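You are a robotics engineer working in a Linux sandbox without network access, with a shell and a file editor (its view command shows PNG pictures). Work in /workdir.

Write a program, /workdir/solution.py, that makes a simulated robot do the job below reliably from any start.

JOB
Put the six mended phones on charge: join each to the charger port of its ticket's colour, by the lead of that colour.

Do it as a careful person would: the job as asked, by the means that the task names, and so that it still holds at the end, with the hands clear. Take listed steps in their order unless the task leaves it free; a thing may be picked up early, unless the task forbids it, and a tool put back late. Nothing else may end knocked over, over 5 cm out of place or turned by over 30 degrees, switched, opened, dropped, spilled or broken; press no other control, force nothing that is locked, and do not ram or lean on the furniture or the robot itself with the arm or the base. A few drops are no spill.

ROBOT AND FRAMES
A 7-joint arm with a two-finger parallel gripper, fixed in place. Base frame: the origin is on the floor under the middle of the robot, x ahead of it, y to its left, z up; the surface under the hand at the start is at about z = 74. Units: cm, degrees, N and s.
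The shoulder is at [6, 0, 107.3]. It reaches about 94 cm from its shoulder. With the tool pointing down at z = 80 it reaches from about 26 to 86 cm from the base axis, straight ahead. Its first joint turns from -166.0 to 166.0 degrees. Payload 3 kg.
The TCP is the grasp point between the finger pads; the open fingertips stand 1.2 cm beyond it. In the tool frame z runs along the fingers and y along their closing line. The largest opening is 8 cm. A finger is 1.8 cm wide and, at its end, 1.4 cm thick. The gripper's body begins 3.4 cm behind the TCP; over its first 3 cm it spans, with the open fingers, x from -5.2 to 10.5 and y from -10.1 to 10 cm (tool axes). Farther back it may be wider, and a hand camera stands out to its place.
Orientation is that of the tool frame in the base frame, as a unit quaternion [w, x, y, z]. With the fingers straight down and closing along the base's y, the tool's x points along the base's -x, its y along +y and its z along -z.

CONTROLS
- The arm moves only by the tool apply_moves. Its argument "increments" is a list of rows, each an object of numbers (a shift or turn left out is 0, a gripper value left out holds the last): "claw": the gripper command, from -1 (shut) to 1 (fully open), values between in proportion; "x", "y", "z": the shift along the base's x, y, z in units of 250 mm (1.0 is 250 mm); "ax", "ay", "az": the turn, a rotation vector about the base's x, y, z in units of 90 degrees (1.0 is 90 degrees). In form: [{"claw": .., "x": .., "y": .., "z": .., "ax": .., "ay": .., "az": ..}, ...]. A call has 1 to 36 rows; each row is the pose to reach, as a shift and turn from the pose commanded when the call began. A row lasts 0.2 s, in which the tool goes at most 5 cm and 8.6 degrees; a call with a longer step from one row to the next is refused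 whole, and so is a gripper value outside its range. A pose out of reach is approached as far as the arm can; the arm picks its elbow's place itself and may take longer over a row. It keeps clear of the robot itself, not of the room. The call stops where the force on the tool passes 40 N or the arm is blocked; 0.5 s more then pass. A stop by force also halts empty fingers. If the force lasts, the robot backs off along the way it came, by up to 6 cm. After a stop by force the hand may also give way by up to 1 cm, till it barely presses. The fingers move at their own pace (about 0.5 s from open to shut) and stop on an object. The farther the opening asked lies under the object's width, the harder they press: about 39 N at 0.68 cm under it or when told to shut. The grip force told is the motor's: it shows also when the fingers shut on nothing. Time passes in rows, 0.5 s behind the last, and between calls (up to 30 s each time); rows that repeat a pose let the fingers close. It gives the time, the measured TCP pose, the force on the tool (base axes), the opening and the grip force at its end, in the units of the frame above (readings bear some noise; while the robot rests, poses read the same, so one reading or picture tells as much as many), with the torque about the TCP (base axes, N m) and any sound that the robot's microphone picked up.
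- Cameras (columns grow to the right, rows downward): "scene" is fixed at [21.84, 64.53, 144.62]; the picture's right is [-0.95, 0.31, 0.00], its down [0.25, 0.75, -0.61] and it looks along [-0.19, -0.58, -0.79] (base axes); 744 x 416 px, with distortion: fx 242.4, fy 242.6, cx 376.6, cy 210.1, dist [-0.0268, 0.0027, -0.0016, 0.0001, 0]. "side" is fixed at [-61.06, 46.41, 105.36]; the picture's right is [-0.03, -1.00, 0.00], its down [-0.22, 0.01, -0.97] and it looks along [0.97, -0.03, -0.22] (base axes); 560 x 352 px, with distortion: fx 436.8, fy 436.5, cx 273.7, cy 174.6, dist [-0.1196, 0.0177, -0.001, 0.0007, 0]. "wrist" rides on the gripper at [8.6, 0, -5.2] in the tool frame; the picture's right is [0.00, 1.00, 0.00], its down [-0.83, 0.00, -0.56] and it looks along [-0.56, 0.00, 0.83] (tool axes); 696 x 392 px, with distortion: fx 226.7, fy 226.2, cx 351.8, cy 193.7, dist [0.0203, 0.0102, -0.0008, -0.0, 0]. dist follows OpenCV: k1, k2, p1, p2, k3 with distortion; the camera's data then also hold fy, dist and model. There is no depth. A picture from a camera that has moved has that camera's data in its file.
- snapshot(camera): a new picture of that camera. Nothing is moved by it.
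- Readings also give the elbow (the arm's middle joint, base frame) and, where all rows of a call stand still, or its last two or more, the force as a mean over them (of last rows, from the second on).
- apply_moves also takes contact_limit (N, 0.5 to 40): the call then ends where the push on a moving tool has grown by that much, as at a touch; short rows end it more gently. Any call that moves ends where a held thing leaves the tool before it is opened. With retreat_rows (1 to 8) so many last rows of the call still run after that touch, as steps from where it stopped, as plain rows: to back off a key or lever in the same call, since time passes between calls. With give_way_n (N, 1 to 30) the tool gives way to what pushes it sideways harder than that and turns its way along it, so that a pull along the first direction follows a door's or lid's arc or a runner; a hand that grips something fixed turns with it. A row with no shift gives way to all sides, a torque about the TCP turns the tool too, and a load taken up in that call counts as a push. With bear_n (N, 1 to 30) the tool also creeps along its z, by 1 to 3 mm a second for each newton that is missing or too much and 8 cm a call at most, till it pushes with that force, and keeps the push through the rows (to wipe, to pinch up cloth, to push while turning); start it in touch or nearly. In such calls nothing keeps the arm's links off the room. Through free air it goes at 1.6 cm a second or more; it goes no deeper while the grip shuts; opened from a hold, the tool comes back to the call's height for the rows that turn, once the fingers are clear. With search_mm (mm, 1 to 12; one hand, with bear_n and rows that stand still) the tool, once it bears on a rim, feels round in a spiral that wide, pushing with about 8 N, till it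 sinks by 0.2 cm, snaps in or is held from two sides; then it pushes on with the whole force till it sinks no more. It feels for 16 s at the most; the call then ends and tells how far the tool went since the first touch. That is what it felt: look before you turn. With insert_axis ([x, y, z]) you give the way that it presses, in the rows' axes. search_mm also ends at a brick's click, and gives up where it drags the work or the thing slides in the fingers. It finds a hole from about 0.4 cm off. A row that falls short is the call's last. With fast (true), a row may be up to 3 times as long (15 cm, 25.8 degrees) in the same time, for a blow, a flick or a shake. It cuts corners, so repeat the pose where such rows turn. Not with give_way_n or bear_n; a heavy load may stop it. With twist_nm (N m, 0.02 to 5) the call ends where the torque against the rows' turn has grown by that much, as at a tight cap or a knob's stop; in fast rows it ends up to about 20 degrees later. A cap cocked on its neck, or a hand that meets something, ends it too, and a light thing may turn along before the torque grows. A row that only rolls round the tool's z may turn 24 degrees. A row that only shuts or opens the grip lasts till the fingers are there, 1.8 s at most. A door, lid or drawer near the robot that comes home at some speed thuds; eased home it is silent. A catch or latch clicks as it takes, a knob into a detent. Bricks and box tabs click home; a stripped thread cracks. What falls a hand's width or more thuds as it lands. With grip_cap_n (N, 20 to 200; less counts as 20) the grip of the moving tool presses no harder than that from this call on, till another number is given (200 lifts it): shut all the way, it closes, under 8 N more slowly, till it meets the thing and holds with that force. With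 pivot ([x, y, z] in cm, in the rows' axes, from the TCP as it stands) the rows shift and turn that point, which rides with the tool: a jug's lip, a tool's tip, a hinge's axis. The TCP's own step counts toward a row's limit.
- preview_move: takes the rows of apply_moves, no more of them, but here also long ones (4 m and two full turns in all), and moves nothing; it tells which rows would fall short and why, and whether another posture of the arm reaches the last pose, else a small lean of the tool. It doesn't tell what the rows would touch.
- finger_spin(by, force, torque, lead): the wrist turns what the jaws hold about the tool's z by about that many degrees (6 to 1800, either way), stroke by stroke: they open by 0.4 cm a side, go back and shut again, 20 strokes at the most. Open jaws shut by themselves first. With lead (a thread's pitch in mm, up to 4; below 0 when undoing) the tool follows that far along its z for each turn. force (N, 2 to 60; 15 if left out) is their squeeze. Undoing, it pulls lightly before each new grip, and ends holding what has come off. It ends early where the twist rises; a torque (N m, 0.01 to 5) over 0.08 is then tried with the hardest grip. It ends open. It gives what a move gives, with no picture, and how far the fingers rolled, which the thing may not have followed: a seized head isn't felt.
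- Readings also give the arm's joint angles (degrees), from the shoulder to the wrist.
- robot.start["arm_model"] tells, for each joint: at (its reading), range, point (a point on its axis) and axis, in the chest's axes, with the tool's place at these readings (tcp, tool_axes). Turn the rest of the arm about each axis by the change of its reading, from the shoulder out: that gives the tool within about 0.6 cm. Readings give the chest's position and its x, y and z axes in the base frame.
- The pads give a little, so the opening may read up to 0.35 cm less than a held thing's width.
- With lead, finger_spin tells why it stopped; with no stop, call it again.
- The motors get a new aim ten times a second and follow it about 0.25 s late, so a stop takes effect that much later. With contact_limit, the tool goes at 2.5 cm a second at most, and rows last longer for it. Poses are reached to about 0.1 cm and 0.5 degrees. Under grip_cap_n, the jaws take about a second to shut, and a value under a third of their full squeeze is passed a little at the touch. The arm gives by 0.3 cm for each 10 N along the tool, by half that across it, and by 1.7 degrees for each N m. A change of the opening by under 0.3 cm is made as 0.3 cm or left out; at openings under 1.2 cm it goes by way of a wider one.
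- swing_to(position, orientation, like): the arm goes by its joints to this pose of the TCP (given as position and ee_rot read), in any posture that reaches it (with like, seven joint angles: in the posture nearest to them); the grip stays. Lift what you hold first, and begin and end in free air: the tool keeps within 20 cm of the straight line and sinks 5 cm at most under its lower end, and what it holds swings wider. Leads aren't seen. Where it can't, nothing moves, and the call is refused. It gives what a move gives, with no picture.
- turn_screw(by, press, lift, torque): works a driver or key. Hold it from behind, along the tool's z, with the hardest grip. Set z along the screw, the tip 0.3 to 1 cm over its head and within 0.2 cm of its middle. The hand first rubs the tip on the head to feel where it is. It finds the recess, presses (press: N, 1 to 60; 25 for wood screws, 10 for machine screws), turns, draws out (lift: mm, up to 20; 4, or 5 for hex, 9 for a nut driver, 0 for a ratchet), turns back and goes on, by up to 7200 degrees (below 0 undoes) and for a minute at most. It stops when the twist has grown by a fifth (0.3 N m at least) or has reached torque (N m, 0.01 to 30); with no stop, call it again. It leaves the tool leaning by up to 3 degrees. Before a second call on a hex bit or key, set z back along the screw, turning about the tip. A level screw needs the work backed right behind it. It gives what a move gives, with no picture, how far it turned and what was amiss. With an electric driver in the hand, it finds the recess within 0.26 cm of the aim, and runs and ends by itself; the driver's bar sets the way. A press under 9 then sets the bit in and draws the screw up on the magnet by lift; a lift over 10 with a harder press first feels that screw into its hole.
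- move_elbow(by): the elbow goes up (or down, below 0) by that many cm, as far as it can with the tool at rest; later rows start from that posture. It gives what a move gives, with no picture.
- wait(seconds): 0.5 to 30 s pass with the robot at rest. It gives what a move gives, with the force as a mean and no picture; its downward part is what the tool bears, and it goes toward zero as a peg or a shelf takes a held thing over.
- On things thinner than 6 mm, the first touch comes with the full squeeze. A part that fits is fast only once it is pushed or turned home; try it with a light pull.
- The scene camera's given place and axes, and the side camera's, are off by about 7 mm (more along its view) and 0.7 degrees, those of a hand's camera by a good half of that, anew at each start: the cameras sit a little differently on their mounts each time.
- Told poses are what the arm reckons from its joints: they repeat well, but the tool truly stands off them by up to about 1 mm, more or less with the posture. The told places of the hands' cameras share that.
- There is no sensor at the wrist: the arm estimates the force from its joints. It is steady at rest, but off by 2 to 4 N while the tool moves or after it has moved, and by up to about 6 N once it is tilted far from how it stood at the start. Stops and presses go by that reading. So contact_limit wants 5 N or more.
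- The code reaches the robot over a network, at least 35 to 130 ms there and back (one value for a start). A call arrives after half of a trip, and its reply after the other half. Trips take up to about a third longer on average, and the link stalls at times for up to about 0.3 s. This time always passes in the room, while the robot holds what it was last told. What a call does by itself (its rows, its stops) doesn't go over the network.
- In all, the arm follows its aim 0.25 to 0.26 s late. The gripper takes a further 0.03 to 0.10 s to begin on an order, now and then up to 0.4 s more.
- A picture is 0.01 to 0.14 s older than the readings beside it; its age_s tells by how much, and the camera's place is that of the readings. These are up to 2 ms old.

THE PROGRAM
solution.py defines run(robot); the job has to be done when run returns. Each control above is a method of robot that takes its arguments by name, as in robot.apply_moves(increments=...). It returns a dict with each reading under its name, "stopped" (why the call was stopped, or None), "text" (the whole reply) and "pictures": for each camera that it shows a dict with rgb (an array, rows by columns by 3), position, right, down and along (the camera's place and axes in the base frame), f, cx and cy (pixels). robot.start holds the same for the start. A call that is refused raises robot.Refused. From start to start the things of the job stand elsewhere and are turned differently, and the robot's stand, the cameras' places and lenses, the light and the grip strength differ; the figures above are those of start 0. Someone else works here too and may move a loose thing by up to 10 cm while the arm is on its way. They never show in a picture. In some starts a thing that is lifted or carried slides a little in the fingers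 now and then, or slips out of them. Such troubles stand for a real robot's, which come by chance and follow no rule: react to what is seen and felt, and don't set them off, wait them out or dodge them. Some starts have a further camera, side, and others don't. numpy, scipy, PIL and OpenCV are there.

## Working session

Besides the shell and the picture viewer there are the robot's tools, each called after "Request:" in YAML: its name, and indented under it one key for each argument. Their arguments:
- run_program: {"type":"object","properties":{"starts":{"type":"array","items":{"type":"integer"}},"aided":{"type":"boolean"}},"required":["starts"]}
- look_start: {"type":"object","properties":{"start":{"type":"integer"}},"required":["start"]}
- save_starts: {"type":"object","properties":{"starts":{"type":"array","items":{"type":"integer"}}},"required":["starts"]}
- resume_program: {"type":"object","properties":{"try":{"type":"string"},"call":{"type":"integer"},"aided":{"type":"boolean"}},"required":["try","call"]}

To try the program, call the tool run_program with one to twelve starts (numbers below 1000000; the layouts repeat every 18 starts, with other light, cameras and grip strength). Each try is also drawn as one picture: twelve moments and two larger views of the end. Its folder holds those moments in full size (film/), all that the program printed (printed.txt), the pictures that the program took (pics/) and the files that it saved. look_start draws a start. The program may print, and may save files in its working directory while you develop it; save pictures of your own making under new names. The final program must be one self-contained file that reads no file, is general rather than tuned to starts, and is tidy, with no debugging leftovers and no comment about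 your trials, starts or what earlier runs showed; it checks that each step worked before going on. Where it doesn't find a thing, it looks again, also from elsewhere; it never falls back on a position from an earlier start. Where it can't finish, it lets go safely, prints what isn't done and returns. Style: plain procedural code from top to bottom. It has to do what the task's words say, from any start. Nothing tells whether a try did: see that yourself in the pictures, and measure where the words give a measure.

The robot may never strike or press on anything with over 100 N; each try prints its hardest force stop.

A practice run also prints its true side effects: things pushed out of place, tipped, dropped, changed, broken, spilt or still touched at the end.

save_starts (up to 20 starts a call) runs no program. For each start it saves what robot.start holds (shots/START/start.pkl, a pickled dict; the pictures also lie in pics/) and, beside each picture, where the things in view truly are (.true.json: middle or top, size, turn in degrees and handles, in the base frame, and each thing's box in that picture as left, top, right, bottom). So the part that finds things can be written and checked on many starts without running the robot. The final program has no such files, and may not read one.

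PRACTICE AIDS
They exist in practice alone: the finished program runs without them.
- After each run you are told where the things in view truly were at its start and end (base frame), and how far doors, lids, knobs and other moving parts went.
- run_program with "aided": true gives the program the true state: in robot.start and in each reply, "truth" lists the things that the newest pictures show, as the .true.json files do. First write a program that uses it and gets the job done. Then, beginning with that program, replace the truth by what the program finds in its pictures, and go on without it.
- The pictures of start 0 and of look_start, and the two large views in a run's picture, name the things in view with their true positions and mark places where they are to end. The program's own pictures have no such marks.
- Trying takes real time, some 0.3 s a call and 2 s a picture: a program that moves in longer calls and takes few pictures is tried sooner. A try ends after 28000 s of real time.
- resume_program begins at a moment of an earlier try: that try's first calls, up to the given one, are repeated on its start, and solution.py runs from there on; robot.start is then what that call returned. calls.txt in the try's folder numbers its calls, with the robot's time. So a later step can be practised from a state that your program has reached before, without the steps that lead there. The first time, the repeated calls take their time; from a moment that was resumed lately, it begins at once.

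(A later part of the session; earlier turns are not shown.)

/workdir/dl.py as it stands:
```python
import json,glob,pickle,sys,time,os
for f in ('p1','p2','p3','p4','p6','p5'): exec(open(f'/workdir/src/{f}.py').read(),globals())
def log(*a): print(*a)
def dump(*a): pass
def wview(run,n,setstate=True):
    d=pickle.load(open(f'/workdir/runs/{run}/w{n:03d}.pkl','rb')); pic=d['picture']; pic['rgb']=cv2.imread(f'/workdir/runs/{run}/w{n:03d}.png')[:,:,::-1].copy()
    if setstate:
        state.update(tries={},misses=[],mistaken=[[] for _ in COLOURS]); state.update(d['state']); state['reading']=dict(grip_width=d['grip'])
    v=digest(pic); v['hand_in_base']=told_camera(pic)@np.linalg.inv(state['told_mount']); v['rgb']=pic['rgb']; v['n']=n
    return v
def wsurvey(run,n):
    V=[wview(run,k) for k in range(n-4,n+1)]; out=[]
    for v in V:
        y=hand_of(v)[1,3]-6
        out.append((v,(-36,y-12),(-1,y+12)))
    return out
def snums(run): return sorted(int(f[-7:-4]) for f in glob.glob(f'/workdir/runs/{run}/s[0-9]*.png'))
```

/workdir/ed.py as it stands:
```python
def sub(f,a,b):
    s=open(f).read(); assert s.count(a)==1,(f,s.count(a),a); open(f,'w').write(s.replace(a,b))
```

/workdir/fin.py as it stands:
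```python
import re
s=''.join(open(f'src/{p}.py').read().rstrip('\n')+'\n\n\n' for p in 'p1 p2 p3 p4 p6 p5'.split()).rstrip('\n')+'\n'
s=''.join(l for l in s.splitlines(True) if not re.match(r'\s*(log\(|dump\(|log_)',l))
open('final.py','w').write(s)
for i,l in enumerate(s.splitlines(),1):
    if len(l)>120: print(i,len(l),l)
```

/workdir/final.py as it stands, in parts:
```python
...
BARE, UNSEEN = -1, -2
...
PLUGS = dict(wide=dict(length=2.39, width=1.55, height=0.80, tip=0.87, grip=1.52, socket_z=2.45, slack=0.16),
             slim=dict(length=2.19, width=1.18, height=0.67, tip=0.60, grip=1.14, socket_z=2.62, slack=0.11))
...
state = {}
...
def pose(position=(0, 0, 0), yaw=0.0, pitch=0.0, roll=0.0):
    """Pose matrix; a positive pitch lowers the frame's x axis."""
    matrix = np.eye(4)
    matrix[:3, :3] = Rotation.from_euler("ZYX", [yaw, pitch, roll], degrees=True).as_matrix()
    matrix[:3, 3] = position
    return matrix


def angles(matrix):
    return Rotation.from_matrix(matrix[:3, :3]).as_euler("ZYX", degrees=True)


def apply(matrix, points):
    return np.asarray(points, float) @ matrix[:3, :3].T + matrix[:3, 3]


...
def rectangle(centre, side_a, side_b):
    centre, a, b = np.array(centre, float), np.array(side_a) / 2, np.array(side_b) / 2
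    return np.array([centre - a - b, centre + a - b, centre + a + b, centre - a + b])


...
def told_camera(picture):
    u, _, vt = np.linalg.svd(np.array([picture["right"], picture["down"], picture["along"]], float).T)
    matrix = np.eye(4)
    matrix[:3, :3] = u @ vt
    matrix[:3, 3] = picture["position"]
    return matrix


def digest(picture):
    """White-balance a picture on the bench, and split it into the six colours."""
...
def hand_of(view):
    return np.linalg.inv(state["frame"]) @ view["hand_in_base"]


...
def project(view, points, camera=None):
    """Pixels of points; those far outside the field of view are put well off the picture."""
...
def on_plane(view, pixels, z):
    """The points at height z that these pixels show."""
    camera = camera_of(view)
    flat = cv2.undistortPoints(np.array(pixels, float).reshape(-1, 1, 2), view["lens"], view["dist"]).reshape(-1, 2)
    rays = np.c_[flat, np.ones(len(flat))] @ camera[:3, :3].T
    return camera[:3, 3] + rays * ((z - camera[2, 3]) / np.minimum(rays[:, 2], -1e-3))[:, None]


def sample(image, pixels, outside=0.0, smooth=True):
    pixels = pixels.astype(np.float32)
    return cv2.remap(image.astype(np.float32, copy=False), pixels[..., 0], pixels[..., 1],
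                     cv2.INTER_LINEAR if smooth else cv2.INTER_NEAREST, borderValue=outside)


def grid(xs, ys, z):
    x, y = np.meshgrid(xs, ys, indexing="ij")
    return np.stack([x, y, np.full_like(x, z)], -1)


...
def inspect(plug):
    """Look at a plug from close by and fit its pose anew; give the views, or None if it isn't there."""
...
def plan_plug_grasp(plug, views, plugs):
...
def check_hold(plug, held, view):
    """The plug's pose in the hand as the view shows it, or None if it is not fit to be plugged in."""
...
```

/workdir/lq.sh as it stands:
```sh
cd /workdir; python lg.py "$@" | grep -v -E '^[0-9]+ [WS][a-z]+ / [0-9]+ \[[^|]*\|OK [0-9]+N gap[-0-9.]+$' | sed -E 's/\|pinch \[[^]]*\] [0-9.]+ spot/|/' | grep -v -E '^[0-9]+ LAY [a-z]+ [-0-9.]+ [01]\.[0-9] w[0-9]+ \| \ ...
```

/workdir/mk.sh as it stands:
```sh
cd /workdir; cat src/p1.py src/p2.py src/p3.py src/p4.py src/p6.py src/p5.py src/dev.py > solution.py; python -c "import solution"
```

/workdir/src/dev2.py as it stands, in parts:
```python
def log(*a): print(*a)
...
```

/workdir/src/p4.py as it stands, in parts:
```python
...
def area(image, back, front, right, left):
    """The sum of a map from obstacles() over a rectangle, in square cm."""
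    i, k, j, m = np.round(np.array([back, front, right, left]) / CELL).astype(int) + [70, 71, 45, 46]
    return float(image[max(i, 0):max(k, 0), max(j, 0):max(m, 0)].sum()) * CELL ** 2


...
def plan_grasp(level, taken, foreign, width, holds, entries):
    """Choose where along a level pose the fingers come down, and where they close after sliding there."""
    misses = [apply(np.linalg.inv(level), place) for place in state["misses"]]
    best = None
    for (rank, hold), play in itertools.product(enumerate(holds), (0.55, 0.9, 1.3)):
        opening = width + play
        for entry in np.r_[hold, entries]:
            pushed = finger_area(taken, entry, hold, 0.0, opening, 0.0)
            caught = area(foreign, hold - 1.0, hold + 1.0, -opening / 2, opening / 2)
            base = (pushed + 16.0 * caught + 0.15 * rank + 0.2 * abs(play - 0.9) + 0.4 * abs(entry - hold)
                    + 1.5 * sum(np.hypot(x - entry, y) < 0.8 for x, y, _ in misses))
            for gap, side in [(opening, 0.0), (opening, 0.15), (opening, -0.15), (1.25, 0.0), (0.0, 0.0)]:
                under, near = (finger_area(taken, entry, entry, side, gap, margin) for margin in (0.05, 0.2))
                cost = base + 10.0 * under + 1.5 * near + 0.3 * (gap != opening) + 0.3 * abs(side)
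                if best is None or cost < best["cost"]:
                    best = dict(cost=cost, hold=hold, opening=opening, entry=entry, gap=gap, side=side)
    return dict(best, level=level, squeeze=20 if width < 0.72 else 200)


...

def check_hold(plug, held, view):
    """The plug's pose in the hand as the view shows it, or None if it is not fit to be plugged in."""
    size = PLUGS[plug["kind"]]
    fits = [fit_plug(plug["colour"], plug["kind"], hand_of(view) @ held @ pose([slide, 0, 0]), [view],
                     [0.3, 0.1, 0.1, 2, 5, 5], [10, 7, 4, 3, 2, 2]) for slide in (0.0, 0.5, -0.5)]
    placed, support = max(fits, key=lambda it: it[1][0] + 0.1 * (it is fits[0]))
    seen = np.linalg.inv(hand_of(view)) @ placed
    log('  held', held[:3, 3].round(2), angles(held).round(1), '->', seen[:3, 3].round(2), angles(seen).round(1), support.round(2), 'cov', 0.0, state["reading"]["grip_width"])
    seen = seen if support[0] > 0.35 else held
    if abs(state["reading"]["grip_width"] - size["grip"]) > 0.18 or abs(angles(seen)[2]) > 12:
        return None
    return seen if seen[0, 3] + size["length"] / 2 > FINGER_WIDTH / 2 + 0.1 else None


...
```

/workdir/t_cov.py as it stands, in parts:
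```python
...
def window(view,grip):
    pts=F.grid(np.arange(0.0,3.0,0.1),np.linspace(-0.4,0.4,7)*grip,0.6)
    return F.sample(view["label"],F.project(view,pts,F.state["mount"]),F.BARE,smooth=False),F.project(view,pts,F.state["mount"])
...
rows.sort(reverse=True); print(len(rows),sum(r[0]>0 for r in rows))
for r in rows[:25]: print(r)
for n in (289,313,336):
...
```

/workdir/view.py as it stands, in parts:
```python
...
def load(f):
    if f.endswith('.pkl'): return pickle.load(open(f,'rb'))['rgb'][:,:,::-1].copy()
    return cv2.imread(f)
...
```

```bash
cd /workdir && cp src/dev_plain.py src/dev.py && cp final.py solution.py && cat > t_273.py <<'E'
exec(open('dl.py').read())
wview('035_start273',20); state['home']={(0,'wide')}
def pv(n,run='034_start273'):
    pic=json.load(open(f'runs/{run}/pics/{n:03d}_wrist.json')); pic['rgb']=cv2.imread(f'runs/{run}/pics/{n:03d}_wrist.png')[:,:,::-1].copy()
    v=digest(pic); v['hand_in_base']=told_camera(pic)@np.linalg.inv(state['told_mount']); v['rgb']=pic['rgb']; return v
in_reach=lambda m:True
ims=[]
def dump(what,*a):
    if what=='obst':
        t,f,p=a; im=np.full(t.shape+(3,),255,np.uint8); im[t>0]=(120,120,120); im[f>0]=(0,0,255); im=cv2.resize(im,None,fx=5,fy=5,interpolation=0)
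        for x,s,o,c in((p['entry'],p['side'],p['gap'],(255,0,0)),(p['hold'],0,p['opening'],(0,160,0))):
            for k in(-1,1): cv2.rectangle(im,(int((s+k*o/2+4.55)*50),int((x-.9+7.05)*50)),(int((s+k*(o/2+1.42)+4.55)*50),int((x+.9+7.05)*50)),c,1)
        ims.append(im)
for a,b in((228,230),(271,273)):
    V=[pv(a),pv(b)]
    look_twice=lambda level:V
    c=on_plane(V[1],[[350,170]],0.4)[0]
    plug=dict(colour=0,kind='slim',pose=pose(c,angles(hand_of(V[1]))[0]))
    inspect(plug); plan=plan_plug_grasp(plug,V,[])
    state['misses'].append(apply(plan['level'],[plan['entry'],0,0]))
v=pv(289); state['reading']=dict(grip_width=1.15)
check_hold(plug,pose([0.6,0,0.2],0,3,0),v)
cv2.imwrite('v/a.png',np.hstack(ims))
E
python t_273.py
```

```text
  inspect [-16.11  24.86   0.35] [-25.  -2.  -4.] [0.92 0.9 ] 0.74 [1.82, 1.38, 1.78, 1.83, 1.82]
  plan {'cost': 2.7, 'hold': -0.6, 'opening': 1.77, 'entry': 2.25, 'gap': 1.77, 'side': -0.15, 'squeeze': 200.0, 'draw_back': -2.5} way 1.0
  inspect [-15.87  24.59   0.42] [-30.   1.   4.] [0.9  0.92] 0.81 [1.82, 1.38, 1.75, 1.74, 1.82]
  plan {'cost': 2.97, 'hold': -0.91, 'opening': 1.78, 'entry': 2.75, 'gap': 1.78, 'side': -0.15, 'squeeze': 200.0, 'draw_back': -2.5} way 1.0
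  held [0.6 0.  0.2] [0. 3. 0.] -> [0.08 0.06 0.22] [-0.4  3.2 -1. ] [0.24] cov 0.0 1.15
```

View /workdir/v/a.png

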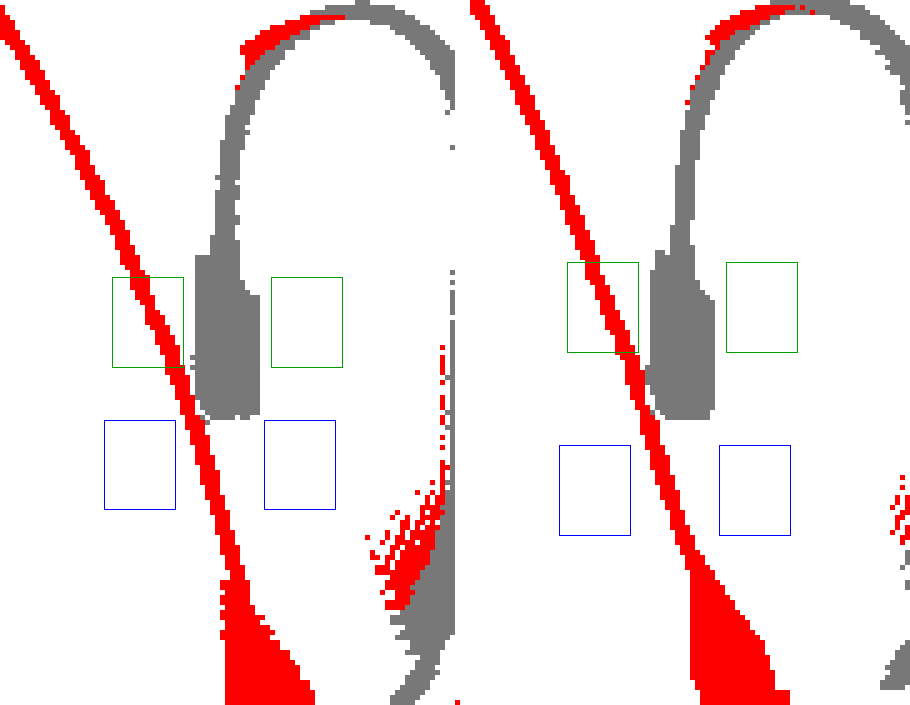

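```bash
cd /workdir && python - <<'E'
from ed import sub
f='src/p4.py'
sub(f,'''            caught = area(foreign, hold - 1.0, hold + 1.0, -opening / 2, opening / 2)
''','''            caught = area(foreign, min(entry, hold) - 1.0, max(entry, hold) + 1.0, -opening / 2, opening / 2)
''')
sub(f,'''    seen = seen if support[0] > 0.35 else held
    if abs(state["reading"]["grip_width"] - size["grip"]) > 0.18 or abs(angles(seen)[2]) > 12:
        return None
''','''    if support[0] < 0.3 or other_lead_in_jaws(plug, view):
        log('  UNCLEAN', other_lead_in_jaws(plug, view))
        return None
    if abs(state["reading"]["grip_width"] - size["grip"]) > 0.18 or abs(angles(seen)[2]) > 12:
        return None
''')
sub(f,'''def check_hold(plug''','''def other_lead_in_jaws(plug, view):
    """Whether the view shows another lead's colour between the fingers that hold this plug."""
    between = grid(np.arange(-0.5, 1.45, 0.1), np.linspace(-0.4, 0.4, 7) * PLUGS[plug["kind"]]["grip"], 0.6)
    seen = sample(view["label"], project(view, between, state["mount"]), BARE, smooth=False)
    return np.mean((seen >= 0) & (seen != plug["colour"])) > 0.1


def check_hold(plug''')
E
python t_273.py; python fin.py; sed -i 's/np.arange(0.0,3.0,0.1)/np.arange(-0.5,1.45,0.1)/; s/rows\[:25\]/rows[:4]/' t_cov.py; python t_cov.py; cat lg.py
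```

```text
  inspect [-16.11  24.86   0.35] [-25.  -2.  -4.] [0.92 0.9 ] 0.74 [1.82, 1.38, 1.78, 1.83, 1.82]
  plan {'cost': 5.54, 'hold': -0.91, 'opening': 1.77, 'entry': -2.75, 'gap': 1.25, 'side': 0.0, 'squeeze': 200.0, 'draw_back': -2.5} way 1.0
  inspect [-15.87  24.59   0.42] [-30.   1.   4.] [0.9  0.92] 0.81 [1.82, 1.38, 1.75, 1.74, 1.82]
  plan {'cost': 8.24, 'hold': -0.91, 'opening': 1.78, 'entry': -2.75, 'gap': 1.25, 'side': 0.0, 'squeeze': 200.0, 'draw_back': -2.5} way 1.0
  held [0.6 0.  0.2] [0. 3. 0.] -> [0.08 0.06 0.22] [-0.4  3.2 -1. ] [0.24] cov 0.0 1.15
  UNCLEAN True
437 4
(0.093, 'runs/026_start55', 93, 'slim', 5, '  push True ', [15, 19])
(0.007, 'runs/030_start80', 126, 'slim', 2, '  push True ', [10, 10])
(0.007, 'runs/026_start55', 132, 'wide', 0, '  push True ', [19, 19])
(0.007, 'runs/023_start23', 22, 'slim', 1, '  push True ', [17, 17])
289 0.6714285714285714 [ 3 19] [351.08031579 287.24106731] [351.08615652 313.06576705]
313 0.6428571428571429 [ 3 19] [351.08031579 287.24106731] [351.08615652 313.06576705]
336 0.6785714285714286 [ 4 19] [351.08031579 287.24106731] [351.08615652 313.06576705]
import sys,re
for run in sys.argv[1:]:
    print('==',run); cur=''
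    for l in open(f'runs/{run}/log.txt'):
        l=l.rstrip(); w=re.findall(r'\[w(\d+)\]',l); l=re.sub(r' \[w\d+\]','',l); l=re.sub(r'\s+',' ',l).replace('[ ','[').replace(' ]',']').replace('. ',' ').replace('.]',']')
        t=l.split()
        if t[0].isdigit():
            if cur: print(cur[:420])
            cur=re.sub(r' plug of',' /',l.split(' t ')[0]).replace('wide ','W').replace('slim ','S')+(f' w{w[0]}' if w else '')
        elif t[0]=='inspect':
            g=re.findall(r'\[([^\]]*)\]',l); z=float(g[0].split()[2]); a=[float(x) for x in g[1].split()]; s=min(float(x) for x in g[2].split())
            if z>0.55 or abs(a[1])>6 or abs(a[2])>10 or s<0.6: cur+=f' |I z{z} p{a[1]:.0f} r{a[2]:.0f} s{s}'
        elif t[0]=='plan':
            d=eval(l[l.index('{'):l.index('}')+1])
            if d['cost']>0.8: cur+=f" |P{d['cost']} e{d['entry']} h{d['hold']}"
            if 'way -1' in l: cur+=' REV'
        elif t[0]=='grip':
            g=float(t[1])
            if not(abs(g-1.51)<.06 or abs(g-1.13)<.06 or 0.17<g<0.36): cur+=f' |G{g}'
        elif t[0]=='held':
            g=re.findall(r'\[([^\]]*)\]',l); A=[float(x) for x in (g[0]+' '+g[1]).split()]; B=[float(x) for x in (g[2]+' '+g[3]).split()]; d=[b-a for a,b in zip(A,B)]
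            if abs(d[0])>.2 or abs(d[2])>.1 or abs(d[4])>4 or abs(d[5])>5 or float(g[4])<.5 or float(t[-2])>0.02: cur+=f' |H dx{d[0]:.2f} dz{d[2]:.2f} p{d[4]:.0f} r{d[5]:.0f} s{g[4]} c{t[-2]} g{t[-1]} w{w[0] if w else ""}'
        elif t[0]=='push':
            f=max(int(x) for x in re.findall(r':\[(-?\d+),',l)); last=re.findall(r':(-?[\d.]+):\[',l)[-1]
            cur+=f" |{'OK' if t[1]=='True' else 'FAIL'} {f}N gap{last}"
        elif t[0]=='STOP': cur+=' |STOP'+('' if 'as much as' in l else '!'+' '.join(t[4:11]))+re.findall(r'\[[^\]]*\]',l)[-3]
        elif t[0]=='drag' and t[1]=='plans': cur+=' |DP'+l[l.index('['):].replace(', ',' ')
        elif t[0]=='socket' or t[0]=='UW' and abs(int(t[2]))<35 and abs(int(t[1]))<70: pass
        elif t[0] in('support','costs'): pass
        elif t[0]=='SEAT':
            if not cur.startswith('SEAT'): print(cur[:420]); cur='SEAT'
            cur+=f' {t[1][0].upper()}{t[2][0]}{round(100*float(t[4]))}'
        else: cur+=' |'+l.strip()[:70]
    print(cur[:420])
```

View /workdir/v/a.png

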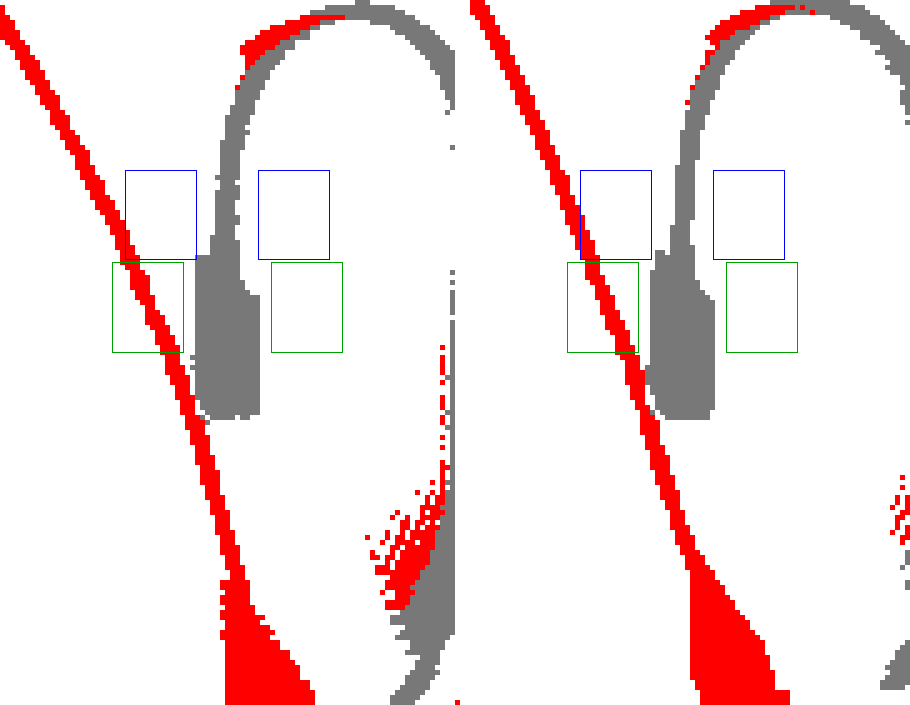

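```bash
cd /workdir && sed -i 's/(seen != plug\["colour"\])) > 0.1$/(seen != plug["colour"])) > 0.15/' src/p4.py && grep -n '> 0.15$' src/p4.py && python fin.py && python flake.py final.py && sh mk.sh && tail -1 solution.py | cut -c1-80 && cp -r src old/src_036
```

```text
350:    return np.mean((seen >= 0) & (seen != plug["colour"])) > 0.15
unused globals ['run']
move UNDEFINED {'step', 'rest', 'opening'}
{'phones', 'reading', 'tries', 'misses', 'edge', 'robot', 'aim_in_base', 'frame', 'home', 'wall', 'on_top', 'goes', 'mount', 'ports', 'mistaken', 'span', 'told_mount'}
        cv2.imwrite(f'o{NUM[0]:03d}.png',im)
```

Request:
run_program:
  starts: [330,349,368,387,406,425]

```text
start 330: the program ran to its end; ended at 1313 s after 1024 calls; force stops 0; side effects: none; picture: runs/036_start330/film.png
truly, at the start (base frame, cm): yellow lead middle [12.6, 41.2, 74.2]; wide yellow plug middle [17.7, 52.0, 74.4], turned -44.0 degrees; slim yellow plug middle [22.5, 49.4, 74.3], turned -39.0 degrees; red lead middle [-10.0, 65.6, 74.2]; wide red plug middle [1.3, 70.8, 74.4], turned -77.0 degrees; slim red plug middle [2.4, 65.7, 74.3], turned -77.0 degrees; green lead middle [29.8, 24.9, 74.2]; wide green plug middle [38.0, 34.2, 74.4], turned -54.0 degrees; slim green plug middle [41.1, 30.0, 74.3], turned -54.0 degrees; purple lead middle [3.1, 39.1, 74.0]; wide purple plug middle [11.1, 49.9, 74.4], turned -45.0 degrees; slim purple plug middle [14.2, 42.9, 74.4], turned -50.0 degrees; orange lead middle [32.4, 12.0, 74.1]; wide orange plug middle [37.8, 23.2, 74.4], turned -38.0 degrees; slim orange plug middle [41.9, 20.0, 74.3], turned -38.0 degrees; blue lead middle [19.4, 34.1, 74.2]
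truly, at the end (base frame, cm): yellow lead middle [14.2, 59.3, 76.1]; wide yellow plug middle [30.9, 54.3, 76.4], turned -45.0 degrees; slim yellow plug middle [9.2, 76.0, 76.6], turned -44.0 degrees; red lead middle [13.5, 57.2, 75.1]; wide red plug middle [26.4, 58.7, 76.4], turned -47.0 degrees; slim red plug middle [15.3, 70.0, 76.6], turned -45.0 degrees; green lead middle [20.4, 50.4, 75.1]; wide green plug middle [33.1, 52.0, 76.3], turned -41.0 degrees; slim green plug middle [21.4, 63.9, 76.6], turned -44.0 degrees; purple lead middle [31.6, 36.7, 75.1]; wide purple plug middle [37.5, 47.7, 76.4], turned -43.0 degrees; slim purple plug middle [42.6, 42.7, 76.6], turned -45.0 degrees; orange lead middle [31.9, 39.7, 75.1]; wide orange plug middle [28.6, 56.5, 76.4], turned -47.0 degrees; slim orange plug middle [48.7, 36.6, 76.6], turned -45.0 degrees; blue lead middle [38.0, 33.3, 75.3]

start 349: the program ran to its end; ended at 1513 s after 1265 calls; force stops 0; side effects: none; picture: runs/036_start349/film.png
truly, at the start (base frame, cm): yellow lead middle [19.7, 51.7, 74.2]; wide yellow plug middle [20.1, 64.2, 74.4], turned -14.0 degrees; slim yellow plug middle [25.2, 62.8, 74.3], turned -14.0 degrees; red lead middle [-3.9, 54.3, 74.1]; wide red plug middle [2.1, 65.4, 74.4], turned -40.0 degrees; slim red plug middle [5.6, 61.9, 74.4], turned -38.0 degrees; green lead middle [28.2, 31.4, 74.2]; wide green plug middle [34.0, 42.2, 74.4], turned -48.0 degrees; slim green plug middle [38.3, 38.9, 74.3], turned -42.0 degrees; purple lead middle [6.0, 63.7, 74.2]; wide purple plug middle [13.0, 74.0, 74.4], turned -45.0 degrees; slim purple plug middle [16.5, 70.3, 74.3], turned -45.0 degrees; orange lead middle [34.0, 18.1, 74.1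]; wide orange plug middle [38.7, 29.6, 74.4], turned -34.0 degrees; slim orange plug middle [43.0, 26.7, 74.3], turned -34.0 degrees; blue lead middle [29.8, 40.0, 74.3]
truly, at the end (base frame, cm): yellow lead middle [14.2, 66.5, 76.0]; wide yellow plug middle [30.9, 61.4, 76.4], turned -45.0 degrees; slim yellow plug middle [9.2, 83.1, 76.6], turned -44.0 degrees; red lead middle [13.4, 64.4, 75.1]; wide red plug middle [26.5, 65.8, 76.4], turned -45.0 degrees; slim red plug middle [15.3, 77.0, 76.6], turned -44.0 degrees; green lead middle [21.2, 57.7, 75.3]; wide green plug middle [33.1, 59.1, 76.3], turned -41.0 degrees; slim green plug middle [21.4, 70.9, 76.6], turned -43.0 degrees; purple lead middle [31.5, 43.8, 75.0]; wide purple plug middle [37.5, 54.7, 76.4], turned -42.0 degrees; slim purple plug middle [42.6, 49.8, 76.6], turned -45.0 degrees; orange lead middle [31.9, 46.7, 74.9]; wide orange plug middle [28.6, 63.5, 76.3], turned -45.0 degrees; slim orange plug middle [48.7, 43.7, 76.6], turned -46.0 degrees; blue lead middle [39.0, 41.5, 76.6]

start 368: the program ran to its end; ended at 1366 s after 1156 calls; force stops 0; side effects: none; picture: runs/036_start368/film.png
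truly, at the start (base frame, cm): yellow lead middle [12.0, 53.9, 74.2]; wide yellow plug middle [22.8, 60.3, 74.4], turned -66.0 degrees; slim yellow plug middle [24.2, 55.2, 74.3], turned -68.0 degrees; red lead middle [0.5, 64.3, 74.2]; wide red plug middle [2.4, 76.6, 74.4], turned -21.0 degrees; slim red plug middle [7.3, 74.7, 74.3], turned -21.0 degrees; green lead middle [25.1, 32.1, 74.3]; wide green plug middle [30.7, 43.2, 74.4], turned -39.0 degrees; slim green plug middle [34.7, 39.9, 74.3], turned -39.0 degrees; purple lead middle [5.4, 55.0, 74.3]; wide purple plug middle [8.1, 68.6, 74.4], turned -19.0 degrees; slim purple plug middle [12.4, 63.4, 74.4], turned -14.0 degrees; orange lead middle [38.9, 23.1, 74.2]; wide orange plug middle [45.3, 33.8, 74.4], turned -43.0 degrees; slim orange plug middle [49.1, 30.2, 74.3], turned -43.0 degrees; blue lead middle [30.0, 40.7, 74.2]
truly, at the end (base frame, cm): yellow lead middle [13.9, 66.1, 75.7]; wide yellow plug middle [30.8, 61.4, 76.4], turned -46.0 degrees; slim yellow plug middle [9.2, 83.1, 76.6], turned 135.0 degrees; red lead middle [13.6, 64.3, 75.1]; wide red plug middle [26.5, 65.8, 76.4], turned -45.0 degrees; slim red plug middle [15.3, 77.0, 76.6], turned -44.0 degrees; green lead middle [19.6, 58.6, 75.3]; wide green plug middle [32.9, 59.2, 76.4], turned -49.0 degrees; slim green plug middle [21.4, 70.9, 76.6], turned -43.0 degrees; purple lead middle [31.9, 43.5, 75.1]; wide purple plug middle [37.5, 54.8, 76.4], turned -43.0 degrees; slim purple plug middle [42.6, 49.7, 76.6], turned -45.0 degrees; orange lead middle [31.8, 46.8, 75.0]; wide orange plug middle [28.7, 63.6, 76.4], turned -45.0 degrees; slim orange plug middle [48.7, 43.7, 76.6], turned -46.0 degrees; blue lead middle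 [38.0, 40.3, 75.3]

start 387: the program ran to its end; ended at 1414 s after 1123 calls; force stops 0; side effects: none; picture: runs/036_start387/film.png
truly, at the start (base frame, cm): yellow lead middle [12.0, 41.5, 74.2]; wide yellow plug middle [22.2, 48.6, 74.4], turned -67.0 degrees; slim yellow plug middle [24.2, 43.8, 74.3], turned -67.0 degrees; red lead middle [-7.9, 66.8, 74.2]; wide red plug middle [2.9, 73.0, 74.4], turned -72.0 degrees; slim red plug middle [4.5, 68.0, 74.3], turned -72.0 degrees; green lead middle [30.2, 19.2, 74.4]; wide green plug middle [34.6, 31.3, 74.4], turned -33.0 degrees; slim green plug middle [39.2, 27.3, 74.3], turned -31.0 degrees; purple lead middle [1.2, 48.8, 74.2]; wide purple plug middle [7.8, 59.3, 74.4], turned -44.0 degrees; slim purple plug middle [11.5, 55.6, 74.3], turned -44.0 degrees; orange lead middle [30.8, 16.6, 74.3]; wide orange plug middle [40.9, 23.8, 74.5], turned -59.0 degrees; slim orange plug middle [42.9, 19.0, 74.3], turned -63.0 degrees; blue lead middle [28.9, 31.5, 74.2]
truly, at the end (base frame, cm): yellow lead middle [14.2, 59.4, 75.8]; wide yellow plug middle [30.9, 54.2, 76.4], turned -42.0 degrees; slim yellow plug middle [9.2, 76.1, 76.6], turned -44.0 degrees; red lead middle [13.3, 57.3, 75.1]; wide red plug middle [26.4, 58.7, 76.4], turned -49.0 degrees; slim red plug middle [15.3, 70.0, 76.6], turned -44.0 degrees; green lead middle [19.9, 51.1, 75.2]; wide green plug middle [33.0, 52.2, 76.4], turned -49.0 degrees; slim green plug middle [21.4, 63.9, 76.6], turned -45.0 degrees; purple lead middle [31.5, 36.9, 74.8]; wide purple plug middle [37.5, 47.7, 76.4], turned -43.0 degrees; slim purple plug middle [42.6, 42.7, 76.6], turned -45.0 degrees; orange lead middle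 [31.7, 39.9, 75.4]; wide orange plug middle [28.7, 56.5, 76.4], turned -44.0 degrees; slim orange plug middle [48.7, 36.6, 76.6], turned -45.0 degrees; blue lead middle [37.7, 33.9, 75.3]

start 406: the program ran to its end; ended at 1387 s after 1080 calls; force stops 0; side effects: none; picture: runs/036_start406/film.png
truly, at the start (base frame, cm): yellow lead middle [38.2, 45.7, 74.3]; wide yellow plug middle [44.8, 56.1, 74.4], turned -41.0 degrees; slim yellow plug middle [48.5, 52.6, 74.3], turned -45.0 degrees; red lead middle [17.5, 59.7, 74.2]; wide red plug middle [24.3, 70.1, 74.4], turned -45.0 degrees; slim red plug middle [27.9, 66.4, 74.3], turned -45.0 degrees; green lead middle [48.2, 29.9, 74.2]; wide green plug middle [57.4, 38.1, 74.4], turned -60.0 degrees; slim green plug middle [60.0, 33.6, 74.3], turned -60.0 degrees; purple lead middle [32.7, 46.3, 74.3]; wide purple plug middle [33.2, 58.8, 74.4], turned -15.0 degrees; slim purple plug middle [37.9, 57.4, 74.4], turned -16.0 degrees; orange lead middle [56.3, 11.3, 74.2]; wide orange plug middle [57.5, 23.6, 74.4], turned -17.0 degrees; slim orange plug middle [62.4, 22.0, 74.3], turned -17.0 degrees; blue lead middle [37.9, 36.0, 74.2]
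truly, at the end (base frame, cm): yellow lead middle [35.6, 59.5, 75.9]; wide yellow plug middle [52.1, 54.3, 76.4], turned -43.0 degrees; slim yellow plug middle [30.5, 76.0, 76.6], turned -44.0 degrees; red lead middle [34.6, 57.3, 75.1]; wide red plug middle [47.6, 58.7, 76.4], turned -47.0 degrees; slim red plug middle [36.5, 70.0, 76.6], turned -45.0 degrees; green lead middle [41.3, 50.8, 75.2]; wide green plug middle [54.2, 52.2, 76.4], turned -49.0 degrees; slim green plug middle [42.7, 63.8, 76.6], turned -43.0 degrees; purple lead middle [52.6, 36.9, 75.1]; wide purple plug middle [58.7, 47.7, 76.4], turned -42.0 degrees; slim purple plug middle [63.9, 42.7, 76.6], turned -45.0 degrees; orange lead middle [53.1, 39.6, 75.2]; wide orange plug middle [49.9, 56.5, 76.4], turned -44.0 degrees; slim orange plug middle [69.9, 36.6, 76.6], turned -46.0 degrees; blue lead middle [59.2, 33.3, 75.4]

start 425: the program ran to its end; ended at 1436 s after 1137 calls; force stops 0; side effects: none; picture: runs/036_start425/film.png
truly, at the start (base frame, cm): yellow lead middle [30.6, 44.0, 74.2]; wide yellow plug middle [32.9, 55.1, 74.4], turned -6.0 degrees; slim yellow plug middle [38.1, 54.5, 74.3], turned -6.0 degrees; red lead middle [6.3, 50.7, 74.0]; wide red plug middle [12.9, 61.2, 74.4], turned -44.0 degrees; slim red plug middle [16.6, 57.5, 74.3], turned -44.0 degrees; green lead middle [41.1, 24.4, 74.2]; wide green plug middle [45.8, 35.9, 74.4], turned -34.0 degrees; slim green plug middle [50.1, 32.9, 74.3], turned -34.0 degrees; purple lead middle [14.0, 57.4, 74.3]; wide purple plug middle [23.0, 66.6, 74.4], turned -68.0 degrees; slim purple plug middle [24.9, 61.7, 74.3], turned -68.0 degrees; orange lead middle [53.7, 21.1, 74.2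]; wide orange plug middle [61.4, 30.8, 74.4], turned -51.0 degrees; slim orange plug middle [64.7, 26.8, 74.3], turned -51.0 degrees; blue lead middle [32.1, 35.9, 74.2]
truly, at the end (base frame, cm): yellow lead middle [25.2, 63.0, 76.2]; wide yellow plug middle [41.5, 57.8, 76.4], turned -46.0 degrees; slim yellow plug middle [19.9, 79.6, 76.6], turned -44.0 degrees; red lead middle [24.2, 60.7, 75.2]; wide red plug middle [37.1, 62.3, 76.4], turned -46.0 degrees; slim red plug middle [25.9, 73.5, 76.6], turned -44.0 degrees; green lead middle [30.8, 54.6, 74.9]; wide green plug middle [43.7, 55.5, 76.3], turned -42.0 degrees; slim green plug middle [32.1, 67.4, 76.6], turned -43.0 degrees; purple lead middle [44.5, 38.6, 75.2]; wide purple plug middle [48.1, 51.2, 76.4], turned -42.0 degrees; slim purple plug middle [53.3, 46.2, 76.6], turned -45.0 degrees; orange lead middle [42.5, 43.3, 75.1]; wide orange plug middle [39.2, 60.1, 76.4], turned -48.0 degrees; slim orange plug middle [59.3, 40.1, 76.6], turned -46.0 degrees; blue lead middle [48.6, 36.8, 75.2]
```

```bash
cd /workdir && W=230 sh lq.sh 036_start330 036_start349 036_start368 036_start387 036_start406 036_start425
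```

```text
== 036_start330
0 LAY purple -32.5 0.2 w12 | [-32.2 13.7] -9.0 off 9.0 c 0.5 DRAG
4 Sgreen / 10 [-9.3 37.2 0.3] [10 0 0] w42 |I z0.49 p8 r1 s0.92 |OK 17N gap-0.21
16 Wyellow / 1 [-8.2 36.7 0.4] [-10 0 0] w135 |STOP[-2.67 1.45 2.68] |landed 0.0 0.0 [-0.07 -0.01 0.47] |OK 24N gap-0.04
SEAT Sy-10 Sr-8 Sg-8 Wr9 Wo6 Wy3 Wg13 Wb6 Wp8 Sp-3 So-9 Sb-6 |home 12 t 1313.0
== 036_start349
0 LAY red 33.0 0.2 w12 | [-32 18.1] -174.0 off 9.2 c 0.5 DRAG
13 Wblue / 4 [-14.8 -32.1 0.4] [10 0 0] w111 |P1.58 e1.25 h-0.2 |OK 17N gap-0.11
16 Syellow / 2 [-9.7 29.4 0.3] [10 0 0] w134 |H dx0.12 dz-0.17 p-0 r-0 s0.78 c0.0 g1.12 w |OK 14N gap-0.2
17 Wyellow / 1 [-8.3 37.6 0.4] [0 0 0] w142 |STOP[-2.69 1.51 2.62] |landed 0.0 0.0 [0 0.02 0.34] |OK 22N gap0.0
SEAT Sy-5 Sr-5 Sg-4 Wr4 Wo16 |sleeve 0.42 |FAIL 30N gap-0.14 Wy4 Wg15 Wb4 Wp9 Sp-3 So-8 Sb-7 Sy-3 Sr-5 Sg-4 Wr4 Wo15 Wy5 Wg15 Wb4 Wp9 Sp-3 So-8 Sb-7 |home 12 t 1513.2
== 036_start368
7 LAY green 32.5 0.1 w67 | [-32.4 -18.3] 176.0 off 3.8 c 0.5 90.0
11 Syellow / 4 [-9.7 29.2 0.3] [0 0 0] w97 |H dx0.12 dz-0.02 p-8 r-1 s0.67 c0.0 g1.12 w |out of reach |put down [-18.2 32 0]
13 Syellow / 3 [-8.7 25.5 0.3] [30 0 0] w113 |H dx0.20 dz0.03 p-9 r-0 s0.67 c0.0 g1.12 w |out of reach |put down [-17.4 23 0]
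SEAT Sy-8 Sr-4 Sg-6 Wr4 Wo7 Wy5 Wg9 Wb3 Wp8 Sp-5 So-11 Sb-5 |home 12 t 1365.9
== 036_start387
2 LAY orange -32.5 0.1 w30 | [-27.5 -22.6] -30.0 off 10.0 c 3.3 DRAG
3 LAY green 32.5 0.1 w37 |UW 63 48 | [-30.6 -31.5] 115.0 off 0.3 c 0.5 90.0
9 LAY purple -24.0 5.4 w83 | [-32.2 15.6] 169.0 off 4.5 c 0.5 90.0
11 Spurple / 5 [-18.6 -31 0.3] [-10 0 0] w98 |I z0.59 p-2 r-9 s0.89 |P1.76 e-0.3 h-0.3 |STOP[-18.94 -30.85 0.42] |H dx0.64 dz0.07 p-4 r1 s0.67 c0.0 g1.12 w |OK 13N gap-0.03
13 Worange / 4 [-16.6 -25.8 0.4] [0 0 0] w113 |P2.17 e-2.25 h-0.8 |OK 13N gap0.03
16 Wblue / 2 [-11 -34.3 0.4] [20 0 0] w136 |put down [-12.2 -23.4 0]
SEAT Sy-10 Sr-6 Sg-7 Wr9 Wo6 Wy8 Wg10 Wb3 Wp6 Sp-4 So-9 Sb-6 |home 12 t 1414.0
== 036_start406
5 LAY orange -32.0 0.1 w51 | [-32.2 -30.5] 28.0 off 8.5 c 2.1 DRAG
SEAT Sy-11 Sr-9 Sg-8 Wr7 Wo6 Wy8 Wg10 Wb5 Wp8 Sp-7 So-12 Sb-10 |home 12 t 1387.1
== 036_start425
2 Wgreen / 11 [-9.5 33.2 0.4] [30 0 0] w28 |FAIL 33N gap0.54 |FAIL 34N gap0.56 |OK 23N gap-0.06
8 LAY red 32.0 0.1 w77 | [-32.2 18.7] -179.0 off 9.8 c 0.7 DRAG
17 Wyellow / 1 [-6.4 35 0.4] [10 0 0] w145 |P1.32 e1.5 h-0.2 |STOP[-2.86 1.6 2.67] |landed 0.0 0.0 [-0.06 0.06 0.38] |OK 15N gap-0.01
SEAT Sy-13 Sr-8 Sg-8 Wr8 Wo10 Wy8 Wg14 Wb6 Wp8 Sp-6 So-10 Sb-8 |home 12 t 1436.3
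```

```bash
cd /workdir && grep -A16 '^2 wide green' runs/036_start425/log.txt | cut -c1-400; grep -A9 -E '^1[13] slim yellow' runs/036_start368/log.txt | cut -c1-200 | grep -E "slim|held|grip|reach|inspect"; grep -A12 '^14 slim yellow' runs/036_start368/log.txt | cut -c1-200 | grep -E "slim|held|grip|reach|push"
```

```text
2 wide green plug of 11 [-9.5 33.2  0.4] [30.  0.  0.] t 187.5 [w28] [w29]
  inspect [-9.55 33.27  0.4 ] [32.  2.  6.] [0.84 0.89] 0.82 [1.73, 1.29, 1.52, 1.61, 1.54]
  plan {'cost': 0.0, 'hold': -0.2, 'opening': 2.52, 'entry': -0.2, 'gap': 2.52, 'side': 0.0, 'squeeze': 200.0, 'draw_back': -0.0} way 1.0
  grip 1.5 [-9.8  33.27  0.16] [0.5 0.4 1.8] [w30]
  held [0.22 0.   0.22] [0. 5. 0.] -> [ 0.3  -0.01  0.19] [-0.1  5.9 -2.9] [0.58] cov 0.0 1.5
  socket [ 0.01 -0.   -0.01] [0.68]
  push False [ 0.1 -1.2  0.5] [-0.54  0.06 -0.06] -1.02:1.05:[0,-1,0] -0.87:0.87:[0,-1,0] -0.72:0.8:[0,-1,0] -0.57:0.68:[3,-1,1] -0.42:0.64:[5,-1,0] -0.27:0.57:[8,-1,0] -0.12:0.54:[11,-2,-1] 0.03:0.54:[17,0,-2] 0.18:0.53:[22,-1,-4] 0.33:0.54:[27,0,-5] 0.48:0.54:[33,1,-7] [w31]
  held [ 0.3  -0.01  0.19] [-0.1  5.9 -2.9] -> [ 0.26 -0.01  0.2 ] [-0.2  8.  -2.7] [0.64] cov 0.0 1.5
  socket [0.01 0.01 0.  ] [0.67]
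  push False [-0.8  0.2  0.8] [-0.56  0.05 -0.07] -1.02:0.98:[0,0,0] -0.87:0.85:[-1,0,0] -0.72:0.77:[1,1,1] -0.57:0.67:[3,0,2] -0.42:0.59:[8,1,-1] -0.27:0.59:[10,1,0] -0.12:0.56:[18,1,-3] 0.03:0.56:[20,1,-2] 0.18:0.56:[25,2,-6] 0.33:0.56:[31,2,-7] 0.48:0.56:[34,3,-8] [w32]
  held [ 0.26 -0.01  0.2 ] [-0.2  8.  -2.7] -> [0.28 0.   0.2 ] [-0.6  8.5 -1.2] [0.61] cov 0.0 1.5
  socket [ 0.03  0.01 -0.02] [0.64]
  push True [-0.2 -0.2  0. ] [ 0.06  0.04 -0.06] -1.02:1.03:[1,0,0] -0.87:0.91:[0,0,0] -0.72:0.79:[0,0,0] -0.57:0.65:[2,0,0] -0.42:0.6:[5,0,-1] -0.27:0.58:[8,0,-2] -0.12:0.45:[10,1,-1] 0.03:0.37:[14,1,-2] 0.18:0.36:[17,1,-3] 0.33:0.08:[11,0,-1] 0.48:-0.06:[12,0,-2] 0.63:-0.07:[16,1,-3] 0.78:-0.06:[23,2,-5] [w33] [w34] [w35] [w36] [w37]
  costs {'r': 2.0, 'o': 0.0, 'y': 8.2, 'b': 15.3, 'p': 2.9}
3 wide orange plug of 10 [ -6.2 -31.8   0.4] [-10.   0.   0.] t 323.8 [w38] [w39]
  inspect [ -6.25 -31.65   0.45] [-6. -0. -1.] [0.91 0.89] 0.81 [1.8, 1.31, 1.83, 1.67, 1.8]
  plan {'cost': 0.02, 'hold': -0.2, 'opening': 2.46, 'entry': -0.2, 'gap': 2.46, 'side': 0.0, 'squeeze': 200.0, 'draw_back': -0.0} way 1.0
11 slim yellow plug of 4 [-9.7 29.2  0.3] [0. 0. 0.] t 864.2 [w97] [w98]
  inspect [-9.81 29.24  0.45] [2. 1. 1.] [0.92 0.89] 0.84 [1.81, 1.46, 1.72, 1.74, 1.76]
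  grip 1.12 [-10.03  29.25   0.3 ] [-0.7 -0.4  1.5] [w99]
  held [0.25 0.   0.09] [ 0.  16.3  0. ] -> [0.37 0.01 0.07] [-0.1  7.9 -0.6] [0.67] cov 0.0 1.12
  out of reach
13 slim yellow plug of 3 [-8.7 25.5  0.3] [30.  0.  0.] t 1004.3 [w113] [w114]
  inspect [-8.79 25.57  0.35] [34. -1. -0.] [0.92 0.92] 0.77 [1.84, 1.47, 1.82, 1.84, 1.81]
  grip 1.12 [-8.94 25.38  0.37] [ 0.1 -0.7  1.8] [w115]
  held [ 0.22  0.   -0.07] [ 0.  15.1  0. ] -> [ 0.42  0.02 -0.04] [ 0.1  5.7 -0. ] [0.67] cov 0.0 1.12
  out of reach
14 slim yellow plug of 3 [-16.9  23.3   0.3] [50.  0.  0.] t 1063.0 [w121] [w122]
14 slim yellow plug of 3 [-16.9  23.3   0.3] [50.  0.  0.] t 1063.0 [w121] [w122]
  grip 1.12 [-16.95  23.23   0.36] [-0.3 -0.9  1.8] [w123]
  held [ 0.2  0.  -0. ] [ 0.  15.2  0. ] -> [ 0.19  0.01 -0.03] [ 0.9 14.8 -0.1] [0.67] cov 0.0 1.12
  push True [-0.3 -1.5  3. ] [0.08 0.11 0.02] -0.75:0.75:[1,0,0] -0.6:0.64:[2,0,0] -0.45:0.49:[2,0,1] -0.3:0.36:[5,1,0] -0.15:0.31:[7,1,2] -0.0:0.18:[9,2,0] 0.15:0.02:[9,3,-1] 0.3:-0.08:[13,5,-3] [w12
  grip 0.28 [-25.49 -13.35   0.13] [-1.1 -2.3  1.9] [w131] [w132] [w133] [w134] [w135]
```

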